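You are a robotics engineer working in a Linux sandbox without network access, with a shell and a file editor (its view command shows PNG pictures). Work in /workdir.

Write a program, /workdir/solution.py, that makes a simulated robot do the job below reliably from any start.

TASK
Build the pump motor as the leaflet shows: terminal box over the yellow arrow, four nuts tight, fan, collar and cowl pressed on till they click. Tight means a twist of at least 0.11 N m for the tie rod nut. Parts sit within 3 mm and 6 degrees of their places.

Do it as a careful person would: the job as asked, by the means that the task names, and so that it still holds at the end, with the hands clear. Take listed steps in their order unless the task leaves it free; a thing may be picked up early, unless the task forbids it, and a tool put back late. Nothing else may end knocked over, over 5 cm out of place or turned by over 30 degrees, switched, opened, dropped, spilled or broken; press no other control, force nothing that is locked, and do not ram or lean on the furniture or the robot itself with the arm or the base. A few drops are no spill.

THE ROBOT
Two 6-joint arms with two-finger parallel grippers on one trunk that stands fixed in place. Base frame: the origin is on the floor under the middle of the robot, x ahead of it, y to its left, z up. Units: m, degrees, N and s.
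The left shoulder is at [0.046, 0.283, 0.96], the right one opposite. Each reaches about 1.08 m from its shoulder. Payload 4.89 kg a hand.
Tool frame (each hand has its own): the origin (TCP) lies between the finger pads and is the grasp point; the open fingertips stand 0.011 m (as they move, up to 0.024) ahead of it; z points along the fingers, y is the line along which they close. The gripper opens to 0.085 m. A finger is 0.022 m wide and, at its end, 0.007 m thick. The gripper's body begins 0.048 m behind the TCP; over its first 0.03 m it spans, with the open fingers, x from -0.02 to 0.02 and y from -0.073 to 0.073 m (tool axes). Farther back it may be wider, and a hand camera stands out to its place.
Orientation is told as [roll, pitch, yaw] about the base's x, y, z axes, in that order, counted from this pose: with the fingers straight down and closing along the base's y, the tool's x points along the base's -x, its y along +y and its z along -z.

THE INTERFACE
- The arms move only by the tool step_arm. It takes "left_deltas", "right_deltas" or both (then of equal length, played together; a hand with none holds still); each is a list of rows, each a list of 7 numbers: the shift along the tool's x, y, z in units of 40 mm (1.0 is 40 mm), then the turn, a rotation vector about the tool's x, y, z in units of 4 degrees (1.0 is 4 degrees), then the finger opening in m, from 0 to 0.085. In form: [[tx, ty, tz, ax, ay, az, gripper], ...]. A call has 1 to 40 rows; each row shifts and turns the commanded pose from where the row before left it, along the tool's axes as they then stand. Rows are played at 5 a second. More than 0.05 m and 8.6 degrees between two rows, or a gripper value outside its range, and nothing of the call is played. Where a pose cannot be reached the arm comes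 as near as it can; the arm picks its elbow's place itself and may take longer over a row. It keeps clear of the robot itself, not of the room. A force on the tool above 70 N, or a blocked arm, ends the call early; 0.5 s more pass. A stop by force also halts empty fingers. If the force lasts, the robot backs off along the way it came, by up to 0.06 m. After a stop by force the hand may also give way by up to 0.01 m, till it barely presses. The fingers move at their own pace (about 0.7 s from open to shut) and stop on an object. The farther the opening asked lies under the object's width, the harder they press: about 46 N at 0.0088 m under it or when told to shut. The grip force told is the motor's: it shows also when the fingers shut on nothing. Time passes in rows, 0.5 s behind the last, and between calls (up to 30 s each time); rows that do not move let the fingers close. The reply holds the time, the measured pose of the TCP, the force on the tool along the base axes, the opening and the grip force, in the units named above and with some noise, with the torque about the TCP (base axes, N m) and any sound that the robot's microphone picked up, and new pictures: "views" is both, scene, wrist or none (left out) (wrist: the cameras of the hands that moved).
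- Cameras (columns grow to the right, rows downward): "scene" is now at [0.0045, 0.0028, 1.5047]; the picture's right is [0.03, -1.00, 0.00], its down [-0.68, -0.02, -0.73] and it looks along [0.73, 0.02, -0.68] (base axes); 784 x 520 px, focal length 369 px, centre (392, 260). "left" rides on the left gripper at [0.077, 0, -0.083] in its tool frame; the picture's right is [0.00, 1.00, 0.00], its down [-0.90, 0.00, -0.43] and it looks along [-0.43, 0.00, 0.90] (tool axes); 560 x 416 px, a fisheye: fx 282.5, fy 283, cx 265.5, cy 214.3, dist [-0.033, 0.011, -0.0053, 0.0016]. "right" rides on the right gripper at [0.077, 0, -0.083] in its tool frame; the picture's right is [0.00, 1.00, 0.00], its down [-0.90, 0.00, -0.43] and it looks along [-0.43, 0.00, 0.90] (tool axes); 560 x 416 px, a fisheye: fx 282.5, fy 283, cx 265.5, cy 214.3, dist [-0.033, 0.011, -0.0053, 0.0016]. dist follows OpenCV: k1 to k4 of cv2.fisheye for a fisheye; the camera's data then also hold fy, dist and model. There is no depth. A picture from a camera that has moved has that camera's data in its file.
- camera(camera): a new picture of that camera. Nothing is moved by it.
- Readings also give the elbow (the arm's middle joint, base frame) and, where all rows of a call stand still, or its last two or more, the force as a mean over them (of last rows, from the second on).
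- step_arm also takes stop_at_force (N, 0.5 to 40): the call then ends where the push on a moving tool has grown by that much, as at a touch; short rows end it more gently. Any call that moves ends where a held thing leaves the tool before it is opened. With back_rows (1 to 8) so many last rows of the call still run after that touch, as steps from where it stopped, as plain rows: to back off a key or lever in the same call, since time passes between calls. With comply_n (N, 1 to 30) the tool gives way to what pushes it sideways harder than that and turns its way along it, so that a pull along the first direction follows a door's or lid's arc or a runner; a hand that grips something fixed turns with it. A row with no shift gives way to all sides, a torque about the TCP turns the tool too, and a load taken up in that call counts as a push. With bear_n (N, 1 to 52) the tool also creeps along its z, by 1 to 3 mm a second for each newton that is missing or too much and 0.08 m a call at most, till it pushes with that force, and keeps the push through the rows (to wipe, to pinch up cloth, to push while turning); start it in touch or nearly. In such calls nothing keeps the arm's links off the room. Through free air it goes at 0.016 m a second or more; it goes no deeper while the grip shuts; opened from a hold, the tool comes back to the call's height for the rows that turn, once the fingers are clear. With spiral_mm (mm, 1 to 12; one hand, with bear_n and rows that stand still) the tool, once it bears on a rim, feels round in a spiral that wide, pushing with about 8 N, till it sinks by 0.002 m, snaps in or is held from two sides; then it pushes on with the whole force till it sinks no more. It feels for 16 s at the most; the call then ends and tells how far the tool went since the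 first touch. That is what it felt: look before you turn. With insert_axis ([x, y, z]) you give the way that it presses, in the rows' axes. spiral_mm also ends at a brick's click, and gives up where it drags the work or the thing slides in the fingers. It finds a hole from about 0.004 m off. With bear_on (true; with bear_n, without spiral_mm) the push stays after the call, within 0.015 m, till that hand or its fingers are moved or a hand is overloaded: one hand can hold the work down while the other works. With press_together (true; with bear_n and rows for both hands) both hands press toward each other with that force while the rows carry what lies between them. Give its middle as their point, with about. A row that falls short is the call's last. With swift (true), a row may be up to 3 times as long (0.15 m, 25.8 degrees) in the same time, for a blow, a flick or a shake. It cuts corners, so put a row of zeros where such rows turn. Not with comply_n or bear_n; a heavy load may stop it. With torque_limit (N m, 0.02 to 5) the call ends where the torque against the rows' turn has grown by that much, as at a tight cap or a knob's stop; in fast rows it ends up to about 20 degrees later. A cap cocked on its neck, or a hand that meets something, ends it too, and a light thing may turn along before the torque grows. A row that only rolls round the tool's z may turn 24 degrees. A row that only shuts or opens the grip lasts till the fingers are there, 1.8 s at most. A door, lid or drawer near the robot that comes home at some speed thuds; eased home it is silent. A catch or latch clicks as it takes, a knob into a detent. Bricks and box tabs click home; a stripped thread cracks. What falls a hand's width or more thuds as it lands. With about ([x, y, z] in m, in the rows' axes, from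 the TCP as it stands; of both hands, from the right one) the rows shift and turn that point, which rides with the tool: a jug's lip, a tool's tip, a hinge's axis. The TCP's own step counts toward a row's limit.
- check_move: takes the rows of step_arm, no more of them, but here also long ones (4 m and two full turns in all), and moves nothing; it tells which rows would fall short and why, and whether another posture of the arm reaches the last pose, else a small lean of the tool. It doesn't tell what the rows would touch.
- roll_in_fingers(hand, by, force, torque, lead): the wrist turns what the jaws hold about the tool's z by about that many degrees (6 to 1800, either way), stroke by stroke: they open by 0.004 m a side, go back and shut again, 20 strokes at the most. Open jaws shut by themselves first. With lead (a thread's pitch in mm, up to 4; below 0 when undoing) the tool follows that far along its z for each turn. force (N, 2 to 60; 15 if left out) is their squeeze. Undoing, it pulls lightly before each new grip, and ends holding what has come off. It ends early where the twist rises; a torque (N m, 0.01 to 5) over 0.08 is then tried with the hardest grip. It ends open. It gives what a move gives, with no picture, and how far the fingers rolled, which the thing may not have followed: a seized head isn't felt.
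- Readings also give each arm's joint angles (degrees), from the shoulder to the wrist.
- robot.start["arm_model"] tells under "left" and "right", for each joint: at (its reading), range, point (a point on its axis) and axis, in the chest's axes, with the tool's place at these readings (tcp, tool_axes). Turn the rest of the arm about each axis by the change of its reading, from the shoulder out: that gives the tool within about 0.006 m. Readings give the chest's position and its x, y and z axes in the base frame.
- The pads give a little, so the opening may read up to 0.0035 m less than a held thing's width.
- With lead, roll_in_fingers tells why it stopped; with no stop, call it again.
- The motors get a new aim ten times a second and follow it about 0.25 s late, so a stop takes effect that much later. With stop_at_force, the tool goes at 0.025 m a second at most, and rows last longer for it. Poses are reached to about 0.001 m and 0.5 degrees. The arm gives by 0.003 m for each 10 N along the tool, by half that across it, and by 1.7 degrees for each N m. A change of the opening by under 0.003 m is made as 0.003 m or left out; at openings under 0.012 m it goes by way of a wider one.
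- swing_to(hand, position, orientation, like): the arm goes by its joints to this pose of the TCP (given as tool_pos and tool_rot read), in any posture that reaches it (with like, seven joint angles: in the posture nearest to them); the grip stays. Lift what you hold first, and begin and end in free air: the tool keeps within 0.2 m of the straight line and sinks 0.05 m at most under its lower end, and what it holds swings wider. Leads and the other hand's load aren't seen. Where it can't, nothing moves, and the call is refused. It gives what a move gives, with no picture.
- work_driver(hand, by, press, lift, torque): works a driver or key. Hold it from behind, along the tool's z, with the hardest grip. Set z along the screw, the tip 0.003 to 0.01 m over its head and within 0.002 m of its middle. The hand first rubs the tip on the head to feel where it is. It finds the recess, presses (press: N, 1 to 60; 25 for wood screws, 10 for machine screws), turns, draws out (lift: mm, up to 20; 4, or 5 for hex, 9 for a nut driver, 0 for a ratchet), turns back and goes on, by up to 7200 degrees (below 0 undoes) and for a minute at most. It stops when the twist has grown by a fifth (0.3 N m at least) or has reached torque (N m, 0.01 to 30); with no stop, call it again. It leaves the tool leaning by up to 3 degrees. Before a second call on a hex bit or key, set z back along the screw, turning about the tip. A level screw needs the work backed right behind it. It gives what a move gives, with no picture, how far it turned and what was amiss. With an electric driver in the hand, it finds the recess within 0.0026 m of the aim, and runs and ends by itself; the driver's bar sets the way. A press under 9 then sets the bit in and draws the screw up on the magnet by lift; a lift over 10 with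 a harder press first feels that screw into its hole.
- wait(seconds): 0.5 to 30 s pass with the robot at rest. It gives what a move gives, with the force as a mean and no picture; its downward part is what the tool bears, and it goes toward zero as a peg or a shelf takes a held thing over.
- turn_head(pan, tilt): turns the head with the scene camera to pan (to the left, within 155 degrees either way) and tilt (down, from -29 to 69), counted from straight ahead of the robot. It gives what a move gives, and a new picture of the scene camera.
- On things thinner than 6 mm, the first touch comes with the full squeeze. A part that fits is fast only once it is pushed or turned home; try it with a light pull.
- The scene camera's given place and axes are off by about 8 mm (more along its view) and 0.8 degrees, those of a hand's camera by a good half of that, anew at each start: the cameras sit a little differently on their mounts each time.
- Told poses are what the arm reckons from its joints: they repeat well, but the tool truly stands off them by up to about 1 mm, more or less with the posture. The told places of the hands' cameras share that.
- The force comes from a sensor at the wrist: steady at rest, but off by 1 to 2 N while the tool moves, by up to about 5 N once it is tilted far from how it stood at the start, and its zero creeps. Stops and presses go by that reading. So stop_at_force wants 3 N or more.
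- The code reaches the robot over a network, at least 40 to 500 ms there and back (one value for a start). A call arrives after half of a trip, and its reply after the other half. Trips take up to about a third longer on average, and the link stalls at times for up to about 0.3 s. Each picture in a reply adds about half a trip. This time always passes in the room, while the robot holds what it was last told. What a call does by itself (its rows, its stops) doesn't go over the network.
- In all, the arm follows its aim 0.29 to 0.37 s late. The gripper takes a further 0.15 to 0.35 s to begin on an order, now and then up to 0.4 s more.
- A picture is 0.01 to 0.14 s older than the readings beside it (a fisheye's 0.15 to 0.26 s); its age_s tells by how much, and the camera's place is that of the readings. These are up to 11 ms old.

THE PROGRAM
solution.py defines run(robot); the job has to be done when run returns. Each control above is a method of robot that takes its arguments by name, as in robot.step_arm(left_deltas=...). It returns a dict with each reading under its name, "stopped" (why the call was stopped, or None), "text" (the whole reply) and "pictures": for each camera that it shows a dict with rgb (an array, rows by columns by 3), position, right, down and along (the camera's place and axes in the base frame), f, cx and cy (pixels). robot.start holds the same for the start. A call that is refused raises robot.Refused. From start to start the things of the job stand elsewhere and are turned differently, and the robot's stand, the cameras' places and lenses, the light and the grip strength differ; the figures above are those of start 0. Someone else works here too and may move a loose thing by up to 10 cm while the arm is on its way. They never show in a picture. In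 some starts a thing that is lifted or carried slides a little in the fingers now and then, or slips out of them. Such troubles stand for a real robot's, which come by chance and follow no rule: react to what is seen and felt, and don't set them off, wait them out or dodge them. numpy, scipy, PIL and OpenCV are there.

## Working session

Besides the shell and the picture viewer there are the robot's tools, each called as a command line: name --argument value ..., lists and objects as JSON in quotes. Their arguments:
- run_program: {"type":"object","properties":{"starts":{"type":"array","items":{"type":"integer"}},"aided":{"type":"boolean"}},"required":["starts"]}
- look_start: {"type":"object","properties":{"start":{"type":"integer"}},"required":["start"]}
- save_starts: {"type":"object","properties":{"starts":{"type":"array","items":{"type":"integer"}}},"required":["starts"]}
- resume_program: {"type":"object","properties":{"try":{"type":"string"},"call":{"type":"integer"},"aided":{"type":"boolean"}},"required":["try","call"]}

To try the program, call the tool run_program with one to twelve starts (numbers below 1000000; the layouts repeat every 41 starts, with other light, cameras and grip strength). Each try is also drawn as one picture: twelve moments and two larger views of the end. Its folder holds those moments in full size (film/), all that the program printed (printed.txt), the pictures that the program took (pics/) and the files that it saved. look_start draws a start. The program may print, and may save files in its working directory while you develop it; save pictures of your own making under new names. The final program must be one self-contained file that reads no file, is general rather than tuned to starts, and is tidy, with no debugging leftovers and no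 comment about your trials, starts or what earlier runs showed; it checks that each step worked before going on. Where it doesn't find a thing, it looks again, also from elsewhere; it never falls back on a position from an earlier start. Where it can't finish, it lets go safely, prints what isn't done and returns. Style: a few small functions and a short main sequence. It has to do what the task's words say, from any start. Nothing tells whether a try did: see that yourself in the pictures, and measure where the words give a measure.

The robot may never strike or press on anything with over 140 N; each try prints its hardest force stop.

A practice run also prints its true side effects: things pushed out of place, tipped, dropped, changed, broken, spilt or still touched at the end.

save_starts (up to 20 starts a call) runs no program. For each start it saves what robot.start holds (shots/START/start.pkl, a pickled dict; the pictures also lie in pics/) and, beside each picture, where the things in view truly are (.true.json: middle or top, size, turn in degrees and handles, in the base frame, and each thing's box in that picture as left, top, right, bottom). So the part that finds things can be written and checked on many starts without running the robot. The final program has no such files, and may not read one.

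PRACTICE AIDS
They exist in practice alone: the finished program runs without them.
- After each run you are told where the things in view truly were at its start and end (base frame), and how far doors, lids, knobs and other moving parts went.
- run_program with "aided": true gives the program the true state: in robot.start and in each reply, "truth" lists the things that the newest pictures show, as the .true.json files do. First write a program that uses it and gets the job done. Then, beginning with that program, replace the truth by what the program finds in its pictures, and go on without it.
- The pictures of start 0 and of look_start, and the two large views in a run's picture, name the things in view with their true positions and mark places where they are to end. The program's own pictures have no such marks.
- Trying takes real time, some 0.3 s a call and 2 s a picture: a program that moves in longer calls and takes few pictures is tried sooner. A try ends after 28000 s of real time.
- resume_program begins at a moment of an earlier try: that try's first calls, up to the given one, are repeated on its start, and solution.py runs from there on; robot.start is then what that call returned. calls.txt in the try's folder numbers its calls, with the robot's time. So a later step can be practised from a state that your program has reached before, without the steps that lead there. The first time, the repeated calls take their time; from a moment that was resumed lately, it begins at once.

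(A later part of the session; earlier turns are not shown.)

```bash
cd /workdir; cut -c1-260 runs/030_start4/notes.txt | head -90
```

```text
31 40 jig [850.2  39.3 741. ] -0.1 [('stator housing', [996.0, -140.0, 739.0], -25), ('cowl', [1006.0, -336.0, 737.0], 0), ('fan', [859.0, -359.0, 741.0], 0), ('collar', [782.0, -314.0, 741.0], 0), ('nut', [785.0, -80.0, 740.0], 8), ('nut', [815.0, -269.0, 740
63 91 jig [849.5  39.1 739.6] -0.0 [('rear end shield', [953.0, 350.0, 740.0], 38), ('rotor', [869.0, 239.0, 743.0], 0), ('bearing', [773.0, 198.0, 739.0], 0), ('bearing', [706.0, 280.0, 739.0], 0), ('wave washer', [729.0, 369.0, 753.0], 0)]   w 85.3 F [1.8, -
75 120 gripped wave wa foot [729.3, 369.2, 753.6] true [730.0, 369.0, 754.0] d [0.7, -0.2, 0.4] yaw -90.0 tilt 0  w 34.0 F [0.6, 0.9, 0.5]
79 125 lifted wave wa foot [728.9, 369.3, 938.0] true [730.0, 369.0, 938.0] d [1.1, -0.3, 0.0] yaw -90.0 tilt 0  w 34.0 F [0.3, 0.2, -0.1]
82 130 above wave wa foot [849.9, 39.1, 938.2] true [850.0, 39.0, 939.0] d [0.1, -0.1, 0.8] yaw -90.0 tilt 0 togo [0.4, -0.0, 156.6] w 34.0 F [0.2, 0.0, 0.3]
85 142 lowered wave wa foot [849.8, 38.7, 792.6] true [850.0, 38.0, 793.0] d [0.2, -0.7, 0.4] yaw -91.0 tilt 0 togo [0.3, -0.3, 0.5] w 34.0 F [0.2, 0.1, 2.3]
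93 151 seated [-0.3 -0.2  1.1] [np.float64(0.91), np.float64(0.91)] 15.167032884085842   w 41.3 F [0.6, 0.4, 0.5]
105 171 gripped bearing foot [772.7, 198.0, 740.2] true [773.0, 198.0, 740.0] d [0.3, 0.0, -0.2] yaw -105.0 tilt 0  w 34.8 F [1.3, 0.6, 1.8]
109 177 lifted bearing foot [772.5, 197.9, 932.1] true [773.0, 198.0, 932.0] d [0.5, 0.1, -0.1] yaw -105.0 tilt 0  w 34.8 F [1.2, 0.8, 0.7]
112 180 above bearing foot [850.0, 39.3, 932.5] true [851.0, 39.0, 932.0] d [1.0, -0.3, -0.5] yaw -88.0 tilt 0 togo [0.6, 0.1, 148.9] w 34.8 F [0.0, 0.2, -0.2]
115 192 lowered bearing foot [850.1, 39.7, 789.9] true [851.0, 40.0, 788.0] d [0.9, 0.3, -1.9] yaw -87.0 tilt 7 togo [0.4, 0.5, 6.3] w 34.8 F [0.1, 0.2, -0.3]
118 196 lowered bearing foot [850.5, 39.6, 789.4] true [851.0, 40.0, 787.0] d [0.5, 0.4, -2.4] yaw -88.0 tilt 7 togo [1.1, 0.7, 5.8] w 34.8 F [0.4, 0.2, 1.0]
121 201 lowered bearing foot [849.0, 39.6, 786.9] true [850.0, 40.0, 784.0] d [1.0, 0.4, -2.9] yaw -88.0 tilt 8 togo [-0.5, 0.5, 3.3] w 34.8 F [0.0, -0.1, 0.9]
124 205 pushed bearing foot [849.0, 39.6, 786.7] true [850.0, 40.0, 784.0] d [1.0, 0.4, -2.7] yaw -88.0 tilt 8 togo [0.0, 0.1, -0.2] w 34.8 F [-7.1, 1.1, 16.0]
141 230 pushed  togo [0.9, -0.8, -3.2] w 13.2 F [-6.1, 1.5, 47.6]
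142 232 pressed  togo [0.2, -0.2, 0.1] w 12.8 F [0.3, 0.1, 1.6]
148 238 seated [-3.3  0.9 -0. ] [np.float64(0.75), np.float64(0.83)] 0.0   w 12.8 F [0.7, -0.5, 0.8]
160 253 gripped rotor foot [868.7, 239.0, 744.5] true [870.0, 239.0, 745.0] d [1.3, 0.0, 0.5] yaw -90.0 tilt 1  w 11.6 F [0.7, -0.4, 0.9]
166 266 above rotor foot [848.9, 38.3, 805.9] true [850.0, 39.0, 806.0] d [1.1, 0.7, 0.1] yaw -78.0 tilt 0 togo [-0.3, -0.5, 48.3] w 11.6 F [0.5, 1.0, -6.5]
169 272 lowered rotor foot [849.0, 38.9, 758.2] true [850.0, 39.0, 759.0] d [1.0, 0.1, 0.8] yaw -78.0 tilt 0 togo [-0.2, 0.1, 0.6] w 11.6 F [0.5, 0.7, -6.1]
172 276 pushed rotor foot [849.9, 38.9, 757.7] true [851.0, 39.0, 758.0] d [1.1, 0.1, 0.3] yaw -78.0 tilt 0 togo [0.3, 0.3, -0.1] w 11.6 F [-1.1, 1.5, 10.4]
181 287 seated [-0.7 -0.5  0. ] [np.float64(0.83), np.float64(0.85)] 0.0   w 19.2 F [1.0, 0.1, 0.1]
194 310 gripped stator  foot [995.9, -139.1, 739.1] true [995.4, -138.9, 740.0] d [-0.5, 0.2, 0.9] yaw -115.0 tilt 0  w 40.8 F [-0.6, 1.5, 2.2]
198 316 lifted stator  foot [994.9, -140.1, 931.8] true [994.5, -139.7, 932.0] d [-0.4, 0.5, 0.2] yaw -114.0 tilt 0  w 40.8 F [0.3, 0.8, -11.5]
201 320 above stator  foot [851.4, 39.3, 932.5] true [850.5, 39.0, 933.0] d [-0.9, -0.3, 0.5] yaw -90.0 tilt 0 togo [1.2, 0.5, 139.5] w 40.8 F [0.3, 0.9, -11.5]
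204 332 lowered stator  foot [851.4, 39.5, 794.2] true [850.5, 40.0, 795.0] d [-0.9, 0.5, 0.8] yaw -90.0 tilt 0 togo [1.0, 0.3, 1.1] w 40.8 F [-0.1, 0.7, -10.8]
207 336 pushed stator  foot [850.5, 39.5, 791.6] true [849.5, 40.0, 792.0] d [-1.0, 0.5, 0.4] yaw -90.0 tilt 1 togo [-0.6, 0.3, -2.2] w 40.8 F [-3.1, 0.6, 3.4]
216 347 seated [ 0.4  0.  -1.2] [np.float64(0.78), np.float64(0.74)] -0.3501223906457369   w 47.2 F [0.3, 1.0, 1.1]
229 372 gripped bearing foot [706.5, 280.2, 739.9] true [707.0, 280.0, 740.0] d [0.5, -0.2, 0.1] yaw -126.0 tilt 0  w 34.8 F [0.2, -0.4, 1.2]
233 377 lifted bearing foot [705.8, 280.0, 933.9] true [707.0, 280.0, 934.0] d [1.2, 0.0, 0.1] yaw -126.0 tilt 0  w 34.8 F [1.0, 0.2, 0.3]
236 383 above bearing foot [849.6, 39.2, 932.1] true [850.0, 39.0, 932.0] d [0.4, -0.2, -0.1] yaw -114.0 tilt 1 togo [0.1, 0.1, 66.5] w 34.8 F [0.2, 0.5, -0.1]
239 390 lowered bearing foot [849.9, 39.1, 865.9] true [850.0, 39.0, 866.0] d [0.1, -0.1, 0.1] yaw -114.0 tilt 0 togo [0.4, -0.0, 0.3] w 34.8 F [-0.6, 1.0, 0.7]
242 394 pushed bearing foot [850.3, 39.0, 865.7] true [851.0, 39.0, 866.0] d [0.7, -0.0, 0.3] yaw -114.0 tilt 0 togo [0.6, -0.1, -0.0] w 34.8 F [-1.7, 1.1, 16.1]
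251 405 seated [ 0.4 -1.1  0.3] [np.float64(0.55), np.float64(0.58)] 0.0   w 42.3 F [1.1, -0.1, 1.0]
263 426 gripped rear en foot [953.7, 349.7, 739.4] true [954.0, 349.0, 740.0] d [0.3, -0.7, 0.6] yaw -52.0 tilt 0  w 46.0 F [0.5, 0.4, 0.6]
267 431 lifted rear en foot [953.8, 349.5, 931.3] true [954.0, 349.0, 932.0] d [0.2, -0.5, 0.7] yaw -52.0 tilt 1  w 46.0 F [0.3, -0.5, -1.1]
270 435 above rear en foot [850.5, 39.0, 930.9] true [850.0, 38.0, 931.0] d [-0.5, -1.0, 0.1] yaw -90.0 tilt 0 togo [1.0, -0.1, 67.3] w 46.0 F [0.5, -0.5, -0.9]
273 443 lowered rear en foot [850.1, 39.9, 868.4] true [850.0, 39.0, 869.0] d [-0.1, -0.9, 0.6] yaw -90.0 tilt 0 togo [0.5, 0.7, 4.8] w 46.0 F [-0.5, 2.3, 0.5]
277 448 pushed rear en foot [850.2, 39.8, 866.5] true [850.0, 39.0, 866.0] d [-0.2, -0.8, -0.5] yaw -90.0 tilt 1 togo [-0.2, -0.2, -1.9] w 46.0 F [-2.6, 4.0, 16.2]
294 474 pushed  togo [0.3, 0.8, -3.4] w 22.8 F [-2.5, 2.9, 47.0]
295 477 pressed  togo [-0.5, -0.5, 0.4] w 24.4 F [0.6, 0.3, 0.9]
301 483 seated [ 0.1 -1.2 -0.1] [np.float64(0.53), np.float64(0.63)] 0.23941949941471563   w 24.4 F [0.8, 0.0, -0.1]
314 507 gripped nut foot [815.6, -268.6, 740.3] true [816.0, -268.0, 740.0] d [0.4, 0.6, -0.3] yaw -76.0 tilt 1  w 10.0 F [-0.2, 1.7, 2.7]
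318 512 lifted nut foot [815.8, -268.7, 932.8] true [816.0, -268.0, 933.0] d [0.2, 0.7, 0.2] yaw -76.0 tilt 1  w 10.0 F [0.1, 1.4, 2.2]
321 518 above nut foot [889.5, 77.7, 933.5] true [889.0, 78.0, 933.0] d [-0.5, 0.3, -0.5] yaw -29.0 tilt 1 togo [0.4, -0.6, 50.4] w 10.0 F [-0.1, 0.8, 2.1]
324 525 lowered nut foot [889.0, 78.2, 885.0] true [888.0, 79.0, 885.0] d [-1.0, 0.8, 0.0] yaw -29.0 tilt 0 togo [-0.2, 0.1, 1.9] w 10.0 F [1.3, 0.6, 5.1]
327 529 lowered nut foot [889.8, 78.4, 883.2] true [889.0, 79.0, 883.0] d [-0.8, 0.6, -0.2] yaw -28.0 tilt 0 togo [0.6, 0.3, 0.1] w 10.0 F [0.0, 0.0, 2.1]
328 533 stroke nut foot [888.1, 78.1, 882.6] true [889.0, 79.0, 882.0] d [0.9, 0.9, -0.6] yaw -148.0 tilt 0  w 10.0 F [1.4, 4.8, 5.2]
332 555 stroke nut foot [887.2, 78.6, 879.1] true [889.0, 79.0, 880.0] d [1.8, 0.4, 0.9] yaw 92.0 tilt 0  w 10.0 F [-5.0, 6.2, 2.9]
336 577 stroke nut foot [886.5, 78.9, 877.6] true [889.0, 79.0, 879.0] d [2.5, 0.1, 1.4] yaw -28.0 tilt 0  w 10.0 F [-5.5, 10.1, 2.9]
340 599 stroke nut foot [885.9, 79.5, 875.1] true [889.0, 79.0, 878.0] d [3.1, -0.5, 2.9] yaw -148.0 tilt 0  w 10.0 F [-7.3, 12.7, 2.3]
344 621 stroke nut foot [885.8, 79.4, 873.4] true [889.0, 79.0, 876.0] d [3.2, -0.4, 2.6] yaw 152.0 tilt 0  w 10.0 F [-5.2, 16.4, 2.2]
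352 631 seated [-1.1 -0.6 -0.7] [np.float64(0.33), np.float64(0.01)] -8.910627138376057   w 17.2 F [0.5, 1.5, 1.8]
364 652 gripped nut foot [741.9, -108.7, 740.6] true [742.0, -108.0, 740.0] d [0.1, 0.7, -0.6] yaw -64.0 tilt 1  w 10.0 F [0.1, 1.4, 2.4]
368 657 lifted nut foot [741.2, -109.3, 931.8] true [742.0, -108.0, 931.0] d [0.8, 1.3, -0.8] yaw -64.0 tilt 1  w 10.0 F [0.2, 1.2, 2.0]
371 660 above nut foot [811.0, 0.8, 932.4] true [811.0, 2.0, 932.0] d [0.0, 1.2, -0.4] yaw -32.0 tilt 1 togo [-0.2, 0.2, 49.3] w 10.0 F [0.2, 0.6, 2.2]
374 667 lowered nut foot [811.2, 0.1, 883.3] true [811.0, 1.0, 883.0] d [-0.2, 0.9, -0.3] yaw -32.0 tilt 0 togo [-0.2, -0.2, 0.2] w 10.0 F [-0.3, -0.1, 2.5]
375 672 stroke nut foot [811.1, -0.4, 881.9] true [811.0, 1.0, 882.0] d [-0.1, 1.4, 0.1] yaw -151.0 tilt 0  w 10.0 F [-0.2, 5.7, 2.3]
379 694 stroke nut foot [810.3, 0.3, 881.0] true [811.0, 1.0, 880.0] d [0.7, 0.7, -1.0] yaw 90.0 tilt 0  w 10.0 F [-4.8, 6.9, 3.6]
383 715 stroke nut foot [808.7, 1.2, 878.0] true [811.0, 1.0, 879.0] d [2.3, -0.2, 1.0] yaw -30.0 tilt 0  w 10.0 F [-6.4, 10.7, 2.2]
387 737 stroke nut foot [808.4, 1.3, 876.5] true [811.0, 1.0, 878.0] d [2.6, -0.3, 1.5] yaw -150.0 tilt 0  w 10.0 F [-7.2, 13.7, 3.5]
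391 757 stroke nut foot [808.2, 1.6, 873.9] true [811.0, 1.0, 877.0] d [2.8, -0.6, 3.1] yaw -149.0 tilt 0  w 10.0 F [-9.8, 15.1, 2.1]
399 767 seated [ 0.6  4.1 -1.6] [np.float64(0.06), np.float64(0.04)] -7.333614517849952   w 17.2 F [0.6, 2.0, 1.6]
411 789 gripped nut foot [784.8, -79.5, 740.4] true [785.0, -79.0, 740.0] d [0.2, 0.5, -0.4] yaw -53.0 tilt 0  w 10.0 F [0.0, -0.0, 1.3]
415 794 lifted nut foot [785.1, -79.9, 932.7] true [785.0, -79.0, 932.0] d [-0.1, 0.9, -0.7] yaw -53.0 tilt 0  w 10.0 F [0.2, -0.2, 0.9]
418 798 above nut foot [889.7, 0.5, 932.1] true [890.0, 1.0, 932.0] d [0.3, 0.5, -0.1] yaw -93.0 tilt 0 togo [0.5, -0.1, 49.1] w 10.0 F [0.1, 0.6, 1.7]
421 805 lowered nut foot [889.4, 0.6, 885.4] true [890.0, 1.0, 885.0] d [0.6, 0.4, -0.4] yaw -93.0 tilt 0 togo [0.2, 0.3, 2.4] w 10.0 F [-0.6, 0.3, 5.3]
424 809 lowered nut foot [889.7, 0.9, 885.4] true [890.0, 1.0, 885.0] d [0.3, 0.1, -0.4] yaw -93.0 tilt 0 togo [0.7, 0.4, 2.4] w 10.0 F [-0.7, -0.3, 6.7]
427 813 lowered nut foot [889.2, 1.1, 885.3] true [889.0, 2.0, 885.0] d [-0.2, 0.9, -0.3] yaw -93.0 tilt 0 togo [0.1, 0.7, 2.3] w 10.0 F [-0.6, -1.9, 5.3]
430 817 lowered nut foot [888.8, 0.1, 882.3] true [889.0, 1.0, 882.0] d [0.2, 0.9, -0.3] yaw -93.0 tilt 0 togo [-0.3, -0.3, -0.7] w 10.0 F [0.8, -1.4, 3.2]
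431 821 stroke nut foot [889.1, 0.0, 881.5] true [889.0, 1.0, 882.0] d [-0.1, 1.0, 0.5] yaw 147.0 tilt 0  w 10.0 F [0.1, 3.6, 1.8]
435 841 stroke nut foot [887.6, 1.3, 880.4] true [889.0, 1.0, 880.0] d [1.4, -0.3, -0.4] yaw 27.0 tilt 0  w 10.0 F [-3.9, 5.7, 1.8]
439 862 stroke nut foot [887.1, 1.5, 877.8] true [889.0, 1.0, 879.0] d [1.9, -0.5, 1.2] yaw -92.0 tilt 0  w 10.0 F [-6.9, 8.1, 1.8]
443 882 stroke nut foot [886.6, 1.5, 876.5] true [889.0, 1.0, 878.0] d [2.4, -0.5, 1.5] yaw 148.0 tilt 0  w 10.0 F [-3.3, 12.1, 1.8]
447 904 stroke nut foot [884.9, 2.8, 874.2] true [889.0, 1.0, 877.0] d [4.1, -1.8, 2.8] yaw -152.0 tilt 0  w 10.0 F [-10.7, 15.6, 1.8]
455 913 seated [ 7.7 -0.5 -4.3] [np.float64(0.37), np.float64(0.11)] -16.723134198686495   w 16.8 F [0.5, 1.5, 1.9]
467 936 gripped nut foot [770.2, -47.3, 740.4] true [770.0, -46.0, 740.0] d [-0.2, 1.3, -0.4] yaw -49.0 tilt 0  w 10.0 F [0.0, -0.7, 1.1]
471 941 lifted nut foot [769.9, -47.2, 931.5] true [770.0, -46.0, 931.0] d [0.1, 1.2, -0.5] yaw -49.0 tilt 0  w 10.0 F [0.4, -0.5, 0.3]
474 947 above nut foot [811.1, 78.1, 931.8] true [812.0, 79.0, 931.0] d [0.9, 0.9, -0.8] yaw -86.0 tilt 0 togo [-0.4, -0.1, 48.7] w 10.0 F [0.4, 0.4, 1.7]
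477 954 lowered nut foot [810.6, 77.8, 882.3] true [811.0, 79.0, 882.0] d [0.4, 1.2, -0.3] yaw -86.0 tilt 0 togo [-0.7, -0.5, -0.7] w 10.0 F [0.2, 0.3, 1.7]
478 958 stroke nut foot [811.3, 78.0, 883.2] true [811.0, 79.0, 882.0] d [-0.3, 1.0, -1.2] yaw 154.0 tilt 0  w 10.0 F [-0.2, 0.1, 2.5]
482 977 stroke nut foot [810.7, 78.3, 881.1] true [811.0, 79.0, 880.0] d [0.3, 0.7, -1.1] yaw 34.0 tilt 0  w 10.0 F [-2.6, 2.8, 2.2]
486 997 stroke nut foot [809.0, 79.0, 879.0] true [811.0, 79.0, 879.0] d [2.0, 0.0, -0.0] yaw -86.0 tilt 0  w 10.0 F [-6.8, 5.5, 2.6]
490 1018 stroke nut foot [808.8, 79.2, 877.4] true [811.0, 79.0, 878.0] d [2.2, -0.2, 0.6] yaw 155.0 tilt 0  w 10.0 F [-8.8, 9.6, 4.1]
494 1039 stroke nut foot [807.1, 80.1, 874.5] true [811.0, 79.0, 877.0] d [3.9, -1.1, 2.5] yaw -85.0 tilt 0  w 10.0 F [-14.2, 11.0, 2.8]
502 1048 seated [ 2.3 -0.5 -2.1] [np.float64(0.3), np.float64(0.09)] -23.626898344374695   w 17.2 F [0.4, 1.6, 1.9]
530 1086 twist -0.01 10.0 0.02/10.0 -0.01/10.0 -0.01/10.0 -0.04/10.0 -0.09/10.0 -0.15/10.0 -0.12/10.0 -0.14/10.0 -0.12/10.0 -0.15/10.0   w 18.0 F [0.3, 1.4, 2.1]
555 1118 twist -0.01 10.0 -0.05/10.0 -0.02/10.0 -0.03/10.0 -0.07/10.0 -0.04/10.0 -0.08/10.0 -0.10/10.0 -0.10/10.0 -0.10/10.0 -0.14/10.0   w 18.0 F [0.3, 1.2, 1.8]
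580 1151 twist -0.01 10.0 0.01/10.0 -0.03/10.0 -0.06/10.0 -0.05/10.0 -0.11/10.0 -0.10/10.0 -0.12/10.0 -0.10/10.0 -0.09/10.0 -0.17/10.0   w 18.0 F [0.5, 1.5, 2.0]
605 1183 twist -0.01 10.0 -0.02/10.0 -0.01/10.0 -0.04/10.0 0.03/10.0 -0.05/10.0 0.00/10.0 0.02/10.4 0.01/10.4 -0.17/0.0 -0.19/0.0   w 18.0 F [0.3, 1.6, 2.2]
```

```bash
cd /workdir; cut -c1-200 runs/030_start2/notes.txt | sed -n 3,10p; echo; cut -c1-200 runs/030_start3/notes.txt | tail -n +3 | grep -v "lowered\|pushed"; echo; cut -c1-200 runs/030_start1/notes.txt | grep -v '^ \|^$' | tail -n +3| grep -v "lowered\|pushed\|lifted"
```

```text
75 112 gripped wave wa foot [728.4, 369.0, 751.5] true [730.0, 368.0, 754.0] d [1.6, -1.0, 2.5] yaw -90.0 tilt 0  w 34.0 F [0.0, -0.2, 0.9]
79 118 lifted wave wa foot [728.8, 368.9, 939.1] true [730.0, 368.0, 941.0] d [1.2, -0.9, 1.9] yaw -90.0 tilt 0  w 34.0 F [0.3, 0.0, -0.1]
82 122 above wave wa foot [849.1, 38.7, 938.6] true [851.0, 38.0, 941.0] d [1.9, -0.7, 2.4] yaw -89.0 tilt 0 togo [0.3, -0.0, 157.6] w 34.0 F [0.2, 0.1, 0.3]
85 133 lowered wave wa foot [848.9, 39.1, 794.6] true [850.0, 38.0, 797.0] d [1.1, -1.1, 2.4] yaw -89.0 tilt 0 togo [0.1, 0.3, 3.1] w 34.0 F [-1.4, 0.2, 5.9]
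88 137 lowered wave wa foot [849.8, 39.2, 794.5] true [851.0, 38.0, 797.0] d [1.2, -1.2, 2.5] yaw -89.0 tilt 0 togo [1.0, 0.4, 3.0] w 34.0 F [-1.0, 0.5, 6.0]
91 141 lowered wave wa foot [848.9, 39.0, 794.4] true [850.0, 38.0, 797.0] d [1.1, -1.0, 2.6] yaw -89.0 tilt 0 togo [0.1, 0.2, 2.9] w 34.0 F [-0.9, 0.4, 5.8]
94 145 lowered wave wa foot [847.7, 39.4, 794.6] true [849.0, 38.0, 797.0] d [1.3, -1.4, 2.4] yaw -89.0 tilt 0 togo [-1.1, 0.6, 3.1] w 34.0 F [-1.0, 0.0, 5.6]
97 149 lowered wave wa foot [848.0, 38.2, 794.7] true [849.0, 37.0, 797.0] d [1.0, -1.2, 2.3] yaw -89.0 tilt 0 togo [-0.8, -0.6, 3.2] w 34.0 F [-0.9, 0.4, 5.5]

75 105 gripped wave wa foot [729.0, 369.5, 752.5] true [730.0, 369.0, 754.0] d [1.0, -0.5, 1.5] yaw -90.0 tilt 0  w 34.0 F [-0.2, 0.1, 0.9]
79 110 lifted wave wa foot [729.1, 369.9, 937.9] true [730.0, 369.0, 939.0] d [0.9, -0.9, 1.1] yaw -90.0 tilt 0  w 34.0 F [0.1, 0.0, 0.3]
82 114 above wave wa foot [849.9, 40.0, 938.3] true [851.0, 39.0, 940.0] d [1.1, -1.0, 1.7] yaw -90.0 tilt 0 togo [0.6, 0.6, 157.1] w 34.0 F [0.3, -0.1, 0.2]
93 133 seated [-0.2 -0.3  0. ] [np.float64(0.84), np.float64(0.86)] 12.850928090493909   w 41.2 F [0.0, 0.0, 0.0]
105 152 gripped bearing foot [647.3, 226.1, 737.3] true [647.0, 226.0, 740.0] d [-0.3, -0.1, 2.7] yaw -56.0 tilt 0  w 34.9 F [0.2, -0.0, 1.0]
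109 157 lifted bearing foot [647.0, 226.5, 932.7] true [647.0, 226.0, 935.0] d [-0.0, -0.5, 2.3] yaw -56.0 tilt 0  w 34.9 F [0.5, 0.3, 0.1]
112 160 above bearing foot [848.3, 39.1, 931.3] true [848.0, 39.0, 934.0] d [-0.3, -0.1, 2.7] yaw -37.0 tilt 0 togo [-1.0, -0.2, 148.1] w 34.9 F [-0.4, 0.4, 0.0]
137 201 pressed  togo [-0.6, -0.3, 0.3] w 12.8 F [0.6, 0.2, 0.7]
143 206 seated [-0.2 -0.2  0.1] [np.float64(0.85), np.float64(0.89)] 0.0   w 12.8 F [-0.0, -0.0, -0.2]
155 219 gripped rotor foot [868.4, 239.3, 743.4] true [870.0, 239.0, 744.0] d [1.6, -0.3, 0.6] yaw -90.0 tilt 1  w 11.5 F [-0.2, 0.4, 1.0]
161 231 above rotor foot [848.3, 39.3, 805.2] true [850.0, 40.0, 806.0] d [1.7, 0.7, 0.8] yaw -77.0 tilt 0 togo [-0.5, 0.5, 48.0] w 11.5 F [0.5, 0.9, -7.0]
176 250 seated [-0.6 -0.1 -0.2] [np.float64(0.67), np.float64(0.78)] 0.0   w 19.1 F [0.2, 0.0, -0.4]
189 270 gripped stator  foot [869.3, -106.3, 739.8] true [870.2, -106.6, 740.0] d [1.0, -0.3, 0.2] yaw -78.0 tilt 0  w 39.9 F [2.2, 1.2, 1.3]
193 275 lifted stator  foot [868.3, -107.2, 932.0] true [869.2, -107.6, 931.0] d [0.9, -0.5, -1.0] yaw -78.0 tilt 0  w 39.9 F [0.2, 1.0, -12.5]
196 278 above stator  foot [848.8, 40.6, 931.7] true [849.5, 40.2, 930.0] d [0.7, -0.4, -1.7] yaw -89.0 tilt 1 togo [-0.7, -0.4, 138.4] w 39.9 F [0.1, 0.3, -12.4]
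211 301 seated [-0.5 -0.3 -1.7] [np.float64(0.78), np.float64(0.79)] -0.5271612084908668   w 47.7 F [0.1, 0.6, 0.6]
224 324 gripped bearing foot [780.1, 159.8, 738.2] true [779.0, 159.0, 740.0] d [-1.1, -0.8, 1.8] yaw -58.0 tilt 0  w 34.9 F [-0.1, -0.3, 1.6]
226 327   STOP stopped in row 5 (left hand): the held thing left the tool; the commanded pose is now the measured one
228 328 lifted bearing foot [781.0, 159.5, 851.7] true [779.0, 159.0, 740.0] d [-2.0, -0.5, -111.7] yaw -60.0 tilt 0  w 0.0 F [0.0, -0.2, -0.7]
232 334 above bearing foot [849.3, 38.9, 933.6] true [850.0, 40.0, 784.0] d [0.7, 1.1, -149.6] yaw -37.0 tilt 0 togo [0.1, -0.5, 68.4] w 0.0 F [-0.3, 0.3, -0.2]

75 117 gripped wave wa foot [729.9, 369.6, 754.1] true [730.0, 369.0, 754.0] d [0.1, -0.6, -0.1] yaw -90.0 tilt 0  w 34.0 F [-0.3, -0.2, 1.3]
82 126 above wave wa foot [849.1, 39.2, 937.4] true [849.0, 39.0, 938.0] d [-0.1, -0.2, 0.6] yaw -90.0 tilt 0 togo [-1.2, 0.1, 155.8] w 34.0 F [0.1, 0.4, 0.0]
93 147 seated [-0.3  0.   1. ] [np.float64(0.89), np.float64(0.88)] -6.348047145120972   w 41.2 F [-0.4, 0.1, 0.5]
105 167 gripped bearing foot [686.8, 215.3, 740.0] true [687.0, 215.0, 740.0] d [0.2, -0.3, 0.0] yaw -61.0 tilt 0  w 34.9 F [-0.6, 0.3, 0.8]
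112 176 above bearing foot [849.3, 38.8, 933.5] true [849.0, 39.0, 933.0] d [-0.3, 0.2, -0.5] yaw -44.0 tilt 1 togo [-1.0, 0.0, 149.9] w 34.9 F [-0.6, 0.1, -0.1]
137 219 pressed  togo [-0.5, -0.3, 0.5] w 12.7 F [0.5, 0.0, 1.7]
143 226 seated [ 0.  -0.2 -0. ] [np.float64(0.86), np.float64(0.89)] 0.0   w 12.7 F [0.5, 0.3, 0.3]
155 240 gripped rotor foot [869.4, 239.0, 744.7] true [870.0, 239.0, 745.0] d [0.6, -0.0, 0.3] yaw -90.0 tilt 1  w 11.6 F [-0.3, -0.1, 1.5]
161 253 above rotor foot [849.0, 40.0, 805.8] true [850.0, 40.0, 805.0] d [1.0, -0.0, -0.8] yaw -78.0 tilt 1 togo [-1.2, 0.5, 48.2] w 11.6 F [-0.2, 1.0, -6.1]
176 274 seated [-0.5 -1.   0. ] [np.float64(0.81), np.float64(0.83)] 0.0   w 19.2 F [0.4, 0.4, 0.3]
189 295 gripped stator  foot [853.6, -108.3, 739.3] true [853.1, -109.2, 740.0] d [-0.6, -0.8, 0.7] yaw -106.0 tilt 0  w 40.7 F [1.2, 0.2, 0.1]
196 305 above stator  foot [849.8, 39.9, 931.8] true [849.5, 39.0, 931.0] d [-0.3, -0.9, -0.8] yaw -90.0 tilt 1 togo [-0.5, -0.0, 137.7] w 40.5 F [-0.0, -0.3, -14.2]
211 331 seated [-0.4  0.1 -1.7] [np.float64(0.75), np.float64(0.81)] 0.004758508680112072   w 48.0 F [-0.2, -0.1, -1.4]
224 356 gripped bearing foot [688.0, 307.8, 739.1] true [688.0, 308.0, 740.0] d [-0.0, 0.2, 0.9] yaw -60.0 tilt 0  w 34.9 F [-0.0, -0.6, 1.0]
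231 365 above bearing foot [850.8, 39.7, 934.6] true [851.0, 40.0, 936.0] d [0.2, 0.3, 1.4] yaw -49.0 tilt 0 togo [0.6, 0.7, 69.0] w 34.9 F [0.1, -0.0, -0.1]
246 387 seated [-0.1 -0.4  0.8] [np.float64(0.59), np.float64(0.58)] 0.0   w 41.6 F [0.3, -0.0, 0.9]
258 408 gripped rear en foot [824.9, 355.0, 739.6] true [825.0, 356.0, 740.0] d [0.1, 1.0, 0.4] yaw -114.0 tilt 0  w 46.1 F [0.2, 0.1, 0.8]
265 418 above rear en foot [849.9, 38.6, 932.1] true [850.0, 39.0, 932.0] d [0.1, 0.4, -0.1] yaw -180.0 tilt 0 togo [-0.2, -0.4, 68.5] w 46.1 F [0.7, 0.1, -0.5]
287 457   STOP stopped in row 5 (left hand): the held thing left the tool; the commanded pose is now the measured one
287 457 pressed  togo [0.1, 0.1, 0.8] w 21.1 F [0.7, -1.0, 1.3]
293 463 seated [ 0.3 -0.4 -1. ] [np.float64(0.56), np.float64(0.62)] -1.0090843967380465   w 24.4 F [1.0, 0.0, 1.0]
306 486 gripped nut foot [624.2, -231.9, 741.5] true [624.0, -232.0, 740.0] d [-0.2, -0.1, -1.5] yaw -31.0 tilt 0  w 9.9 F [-1.2, -1.6, -1.7]
313 496 above nut foot [888.3, 78.4, 932.1] true [889.0, 78.0, 931.0] d [0.7, -0.4, -1.1] yaw -28.0 tilt 0 togo [-1.0, -0.2, 48.1] w 9.9 F [-1.0, -2.2, -2.1]
317 507 stroke nut foot [888.8, 78.8, 884.5] true [889.0, 79.0, 882.0] d [0.2, 0.2, -2.5] yaw -147.0 tilt 0  w 9.9 F [-0.2, 3.3, -0.4]
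321 528 stroke nut foot [888.2, 79.1, 881.8] true [889.0, 79.0, 880.0] d [0.8, -0.1, -1.8] yaw 92.0 tilt 0  w 9.9 F [-5.2, 3.4, -1.4]
325 550 stroke nut foot [887.2, 79.8, 880.1] true [889.0, 79.0, 879.0] d [1.8, -0.8, -1.1] yaw -26.0 tilt 0  w 9.9 F [-6.5, 7.4, 0.0]
329 573 stroke nut foot [893.7, 69.0, 878.7] true [889.0, 79.0, 878.0] d [-4.7, 10.0, -0.7] yaw 85.0 tilt 0  w 0.0 F [4.5, -11.0, 3.1]
333 596 stroke nut foot [884.4, 81.0, 875.6] true [889.0, 79.0, 878.0] d [4.6, -2.0, 2.4] yaw -88.0 tilt 0  w 9.9 F [-16.0, 12.1, -1.2]
341 606 seated [-5.6  4.9  0.8] [np.float64(0.3), np.float64(0.34)] -28.99010902676315   w 16.8 F [-0.5, 0.2, -1.9]
353 626 gripped nut foot [667.2, -104.5, 741.4] true [668.0, -104.0, 740.0] d [0.8, 0.5, -1.4] yaw -43.0 tilt 0  w 9.9 F [-1.1, -1.5, -1.6]
360 635 above nut foot [810.4, 1.8, 931.6] true [811.0, 2.0, 930.0] d [0.6, 0.2, -1.6] yaw -31.0 tilt 0 togo [-0.7, 0.6, 47.6] w 9.9 F [-1.3, -2.0, -1.6]
364 646 stroke nut foot [811.8, 0.3, 884.0] true [811.0, 1.0, 882.0] d [-0.8, 0.7, -2.0] yaw -150.0 tilt 0  w 9.9 F [-0.4, 1.8, 0.7]
368 665 stroke nut foot [811.0, 0.8, 881.1] true [811.0, 1.0, 880.0] d [0.0, 0.2, -1.1] yaw 90.0 tilt 0  w 9.9 F [-3.1, 4.7, -1.4]
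372 687 stroke nut foot [810.1, 1.4, 879.3] true [811.0, 1.0, 879.0] d [0.9, -0.4, -0.3] yaw -29.0 tilt 0  w 9.9 F [-4.9, 8.1, -1.4]
376 709 stroke nut foot [809.1, 1.9, 877.7] true [811.0, 1.0, 878.0] d [1.9, -0.9, 0.3] yaw -147.0 tilt 0  w 9.9 F [-8.4, 12.2, 0.4]
380 732 stroke nut foot [807.0, 3.0, 875.4] true [811.0, 1.0, 876.0] d [4.0, -2.0, 0.6] yaw 151.0 tilt 0  w 9.9 F [-13.1, 15.6, -1.1]
388 741 seated [ 1.7  3.5 -1.3] [np.float64(0.14), np.float64(0.03)] -20.765801811218267   w 16.8 F [0.1, 0.6, -1.5]
400 761 gripped nut foot [736.8, -96.0, 741.2] true [737.0, -96.0, 740.0] d [0.2, -0.0, -1.2] yaw -116.0 tilt 2  w 9.9 F [-0.8, -1.0, -1.2]
407 770 above nut foot [888.7, 0.7, 931.6] true [889.0, 0.0, 930.0] d [0.3, -0.7, -1.6] yaw -92.0 tilt 2 togo [-0.1, -0.0, 47.6] w 9.9 F [-1.2, -1.9, -1.2]
411 781 stroke nut foot [888.3, 1.6, 883.4] true [889.0, 1.0, 882.0] d [0.7, -0.6, -1.4] yaw 149.0 tilt 0  w 9.9 F [0.0, 2.1, -0.8]
415 800 stroke nut foot [887.4, 2.2, 881.3] true [889.0, 1.0, 880.0] d [1.6, -1.2, -1.3] yaw 29.0 tilt 0  w 9.9 F [-5.1, 2.8, -0.6]
419 821 stroke nut foot [886.6, 2.8, 879.6] true [889.0, 1.0, 879.0] d [2.4, -1.8, -0.6] yaw -90.0 tilt 0  w 9.9 F [-5.9, 7.7, -1.2]
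423 842 stroke nut foot [888.7, -7.9, 880.6] true [889.0, 1.0, 878.0] d [0.3, 8.9, -2.6] yaw -57.0 tilt 0  w 0.0 F [-7.6, -13.5, 5.5]
426 859   STOP stopped in row 10 (right hand): the held thing left the tool; the commanded pose is now the measured one
426 859 Traceback (most recent call last):
Refused: row 2 steps farther than a row can; nothing moved
```

```bash
cd /workdir; ls; ls dev; cat dev/build.sh; cat dev/part1.py
```

```text
dev
pics
runs
shots
solution.py
start0
__pycache__
ba.py
base0.py
base1.py
base2.py
build.sh
cal0.pkl
cal_jig.pkl
cal_sift.pkl
cam.py
crops.py
data.py
det.py
geo.py
kin.py
mont.py
part1.py
part2.py
part3.py
vis.py
wrap.py
cd /workdir; cat dev/part1.py dev/part2.py dev/part3.py dev/wrap.py > solution.py; python -c "import solution"
"""Builds the pump motor on its jig. Lengths are in mm, angles in degrees, forces in N."""
from dataclasses import dataclass, field, replace

import cv2
import numpy as np
from scipy import ndimage, optimize
from scipy.spatial.transform import Rotation

UP = np.array([0., 0., 1.])
BENCH = 740  # rough height of the bench top; each hand measures it anew on the jig


class Failure(Exception):
    """A step could not be done."""


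# ---------------------------------------------------------------- shapes of the parts

def turn(yaw):
    return Rotation.from_euler('z', yaw, degrees=True).as_matrix()


def wrap(angle, period=360):
    return (angle + period / 2) % period - period / 2


def circle(radius, height, centre=(0, 0), count=60):
    """Edge samples (point, tangent) on a level circle."""
    turns = turn(np.arange(count) * 360 / count)
    return np.stack([turns[..., 0] * radius + (*centre, height), turns[..., 1]], 1)


def outline(corners, count=8):
    """Edge samples (point, tangent) along a chain of straight edges."""
    corners = np.array(corners, float)
    return np.array([(a + (b - a) * t, (b - a) / np.linalg.norm(b - a))
                     for a, b in zip(corners, corners[1:]) for t in np.linspace(0.12, 0.88, count)])


@dataclass(eq=False)
class Kind:
    """A part's shape, counted from the middle of its foot."""
    name: str
    rings: list  # (radius, height) of the circles that show from above
    shade: list  # (radius, height) of a dark band and of a lighter one
    solids: list  # (x, y, half length, half width, rounding, height) of the room it takes
    marks: list = field(default_factory=list)  # edges that show how it is turned
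    period: float = 360  # turn after which the marks repeat
    count: int = 1
    stand: float = 0  # height above the bench at which it waits

    def __post_init__(self):
        self.circles = np.vstack([circle(*ring) for ring in self.rings])
        self.edges = np.vstack([self.circles, *self.marks])
        self.top = UP * max(height for _, height in self.rings)


@dataclass(eq=False)
class Part:
    kind: Kind
    foot: np.ndarray
    yaw: float = 0.


RODS = [np.array([38.9 * x, 38.9 * y, 0]) for x, y in ((1, 1), (-1, -1), (1, -1), (-1, 1))]
JIG = Kind('jig', [(18.4, 51), (23.2, 51), (35.8, 55), (39.2, 55)], [(4, 35), (37.5, 55)],
           [(0, 0, 80, 80, 0, 7), (0, 0, 0, 0, 45, 55), (0, 0, 9, 76, 0, 50), *[(*rod[:2], 0, 0, 4, 146) for rod in RODS]],
           [outline([(80, 80, 7), (-80, 80, 7), (-80, -80, 7), (80, -80, 7), (80, 80, 7)], 12),
            outline([(-52, 0, 7), (-78.5, 16, 7), (-78.5, -16, 7), (-52, 0, 7)], 20)])
WASHER = Kind('wave washer', [(16.9, 2), (13, 2)], [(15, 2), (10, 2)], [(0, 0, 30, 24, 0, 2)],
              [outline([(30, 24, -10), (-30, 24, -10), (-30, -24, -10), (30, -24, -10), (30, 24, -10)])], 180, stand=14)
BEARING = Kind('bearing', [(17.5, 11), (14.3, 11), (10.5, 11), (7.3, 11)], [(4, 11), (12.4, 11)],
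               [(0, 0, 0, 0, 17.5, 11)], count=2)
ROTOR = Kind('rotor', [(5.8, 160), (23.4, 98)], [(45, 0), (18, 98)],
             [(0, 0, 0, 0, 26, 100), (0, 0, 0, 0, 8, 160)], stand=5)
STATOR = Kind('stator housing', [(44.8, 76), (39.5, 76), (26.8, 68)], [(12, 69), (42, 76)],
              [(0, 0, 0, 0, 52, 76), (-60, 0, 17, 25, 0, 66)],
              [outline([(-46, 25, 65), (-76.5, 25, 65), (-76.5, -25, 65), (-46, -25, 65)], 16),
               outline([(-60.5, 25, 65), (-60.5, -25, 65)], 16)])
SHIELD = Kind('rear end shield', [(22.4, 19), (7.2, 19), (45, 9), (41.8, 13)], [(3, 19), (15, 19)],
              [(0, 0, 0, 0, 60, 19)], [circle(r, 12, rod[:2], 16) for rod in RODS for r in (3.4, 7)], 90)
NUT = Kind('nut', [(2.9, 9), (5.2, 9)], [(1, 9), (4.1, 9)], [(0, 0, 0, 0, 6, 9)],
           [outline([turn(a) @ (5.77, 0, 9) for a in range(0, 361, 60)])], 60, count=4)
FAN = Kind('fan', [(12.1, 22), (5.9, 22), (39.2, 2)], [(3, 22), (9, 22)], [(0, 0, 0, 0, 39, 12), (0, 0, 0, 0, 12, 22)])
COLLAR = Kind('collar', [(11, 8), (6, 8)], [(3, 8), (8.5, 8)], [(0, 0, 0, 0, 11, 8)])
COWL = Kind('cowl', [(26.1, 50), (45.6, 36)], [(15, 50), (75, 0)], [(0, 0, 0, 0, 46, 36), (0, 0, 0, 0, 26, 50)])


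# ---------------------------------------------------------------- seeing

def sample(image, pixels):
    rows = pixels.reshape(-1, *pixels.shape[-2:]).astype(np.float32)
    values = cv2.remap(image, rows, None, cv2.INTER_LINEAR, borderMode=cv2.BORDER_REPLICATE)
    return values.reshape(*pixels.shape[:-1], -1)


class View:
    """A hand camera's picture. The mount (shift, turn) corrects the camera's told place."""

    def __init__(self, picture, mount, opening=85):
        self.picture, self.opening = picture, opening
        self.image = cv2.GaussianBlur(np.sqrt(picture['rgb'].astype(np.float32)), None, 0.6)
        self.slopes = np.dstack([cv2.Scharr(self.image, -1, *way) / 32 for way in ((1, 0), (0, 1))])
        self.grain = np.median((self.slopes[:250, 100:-100] ** 2).sum(-1))
        self.set_mount(mount)

    def set_mount(self, mount):
        axes = Rotation.from_matrix(np.array([self.picture[key] for key in ('right', 'down', 'along')]).T)
        self.eye = 1000 * np.array(self.picture['position']) + axes.apply(mount[:3])
        self.axes = (axes * Rotation.from_rotvec(mount[3:], degrees=True)).as_matrix()
        return self

    def project(self, points):
        lens, local = self.picture, (points - self.eye) @ self.axes
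        off = np.hypot(local[..., 0], local[..., 1]) + 1e-9
        angle = np.arctan2(off, local[..., 2])
        scale = angle * np.polyval([*lens['dist'][::-1], 1], angle ** 2) / off
        return local[..., :2] * scale[..., None] * (lens['f'], lens['fy']) + (lens['cx'], lens['cy'])

    def shows(self, pixels):
        """Which pixels lie inside the lens's circle and clear of the fingers."""
        u, v = pixels[..., 0] - self.picture['cx'], pixels[..., 1] - self.picture['cy']
        return (np.hypot(u, v) < 260) & (pixels[..., 1] > 2) & (v < np.where(np.abs(u) < self.opening, 140, 32))

    def edge_slopes(self, edges):
        """The picture's slope across and along each edge sample, and whether it is in sight."""
        pixels = self.project(edges[:, 0])
        way = self.project(edges[:, 0] + 0.1 * edges[:, 1]) - pixels
        way /= np.linalg.norm(way, axis=-1, keepdims=True) + 1e-12
        du, dv = np.split(sample(self.slopes, pixels), 2, -1)
        across = np.linalg.norm(du * way[:, 1:] - dv * way[:, :1], axis=-1)
        along = np.linalg.norm(du * way[:, :1] + dv * way[:, 1:], axis=-1)
        return across, along, self.shows(pixels)

    def brightness(self, points):
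        return np.median(sample(self.image, self.project(points)).mean(-1))


def placed(edges, foot, yaw):
    return edges @ turn(yaw).T + (foot, np.zeros(3))


def sharpness(views, edges):
    """How strongly the pictures show these edges; it peaks where they lie exactly."""
    slopes = (view.edge_slopes(edges) for view in views)
    return sum(np.mean(np.sqrt(np.maximum(across - along, 0)) * seen) for across, along, seen in slopes)


def likeness(view, part):
    """Up to 1 where the picture shows the part's circles there, whatever the light."""
    across, along, seen = view.edge_slopes(placed(part.kind.circles, part.foot, 0))
    fits = (across ** 2 - along ** 2) / (across ** 2 + along ** 2 + 6 * view.grain)
    return fits[seen].mean() if seen.mean() > 0.5 else 0.


def recognised(view, part):
    dark, light = (view.brightness(circle(*band)[:, 0] + part.foot) for band in part.kind.shade)
    return light > 1.1 * dark and likeness(view, part) > 0.6


def climb(score, start, step):
    """The nearest top of a score."""
    corners = np.vstack([np.zeros(len(start)), np.eye(len(start))])
    best = optimize.minimize(lambda x: -score(start + x * step), corners[0], method='Nelder-Mead',
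                             options={'initial_simplex': corners, 'xatol': 0.05, 'fatol': 1})
    return start + best.x * step


def fit(views, kind, foot):
    """The part's exact place and turn, from a guess that is good to about a millimetre."""
    foot = climb(lambda at: sharpness(views, placed(kind.circles, at, 0)), foot, 0.6)
    if not kind.marks:
        return Part(kind, foot)
    marks = np.vstack(kind.marks)
    yaw = max(np.arange(0, kind.period, 1.5), key=lambda yaw: sharpness(views, placed(marks, foot, yaw)))
    pose = climb(lambda x: sharpness(views, placed(kind.edges, x[:3], x[3])), np.r_[foot, yaw], 0.4)
    return Part(kind, pose[:3], wrap(pose[3], kind.period))


def ring_votes(view, ring, grid):
    """For each foot on a 1 mm grid, how well the edges round it run along the ring."""
    radius, height = ring
    pixels = view.project(grid + UP * height)
    seen = view.shows(pixels)
    flat = cv2.GaussianBlur(sample(view.image, pixels), None, 0.7)
    slope = (cv2.Scharr(flat, -1, 0, 1) + 1j * cv2.Scharr(flat, -1, 1, 0)) / 32
    ways = (slope ** 2).sum(-1) * seen / ((np.abs(slope) ** 2).sum(-1) + 6 * view.grain)
    span = np.arange(-int(radius) - 2, int(radius) + 3)
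    spokes = span[:, None] + 1j * span
    band = np.maximum(0, 1 - np.abs(np.abs(spokes) - radius))
    kernel = band / band.sum() * np.exp(2j * np.angle(spokes))
    votes = sum(cv2.filter2D(side(ways).astype(np.float32), -1, side(kernel)) for side in (np.real, np.imag))
    return votes, seen / np.linalg.norm(grid - view.eye, axis=-1) ** 4 + 1e-15


def scan(views, kind, middle, reach, number):
    """The likeliest feet of such a part in a level square, the best first, with their votes."""
    span = np.arange(-reach - 50, reach + 51.)
    grid = middle + np.stack(np.meshgrid(span, span, [0], indexing='ij'), -1)[:, :, 0]
    votes, weights = np.array([ring_votes(view, ring, grid) for view in views for ring in kind.rings]).swapaxes(0, 1)
    total = np.average(votes, 0, weights)[50:-50, 50:-50]
    peaks = total == ndimage.maximum_filter(total, 11)
    order = np.argsort(-total[peaks])[:number]
    return list(zip(grid[50:-50, 50:-50][peaks][order], total[peaks][order]))
```

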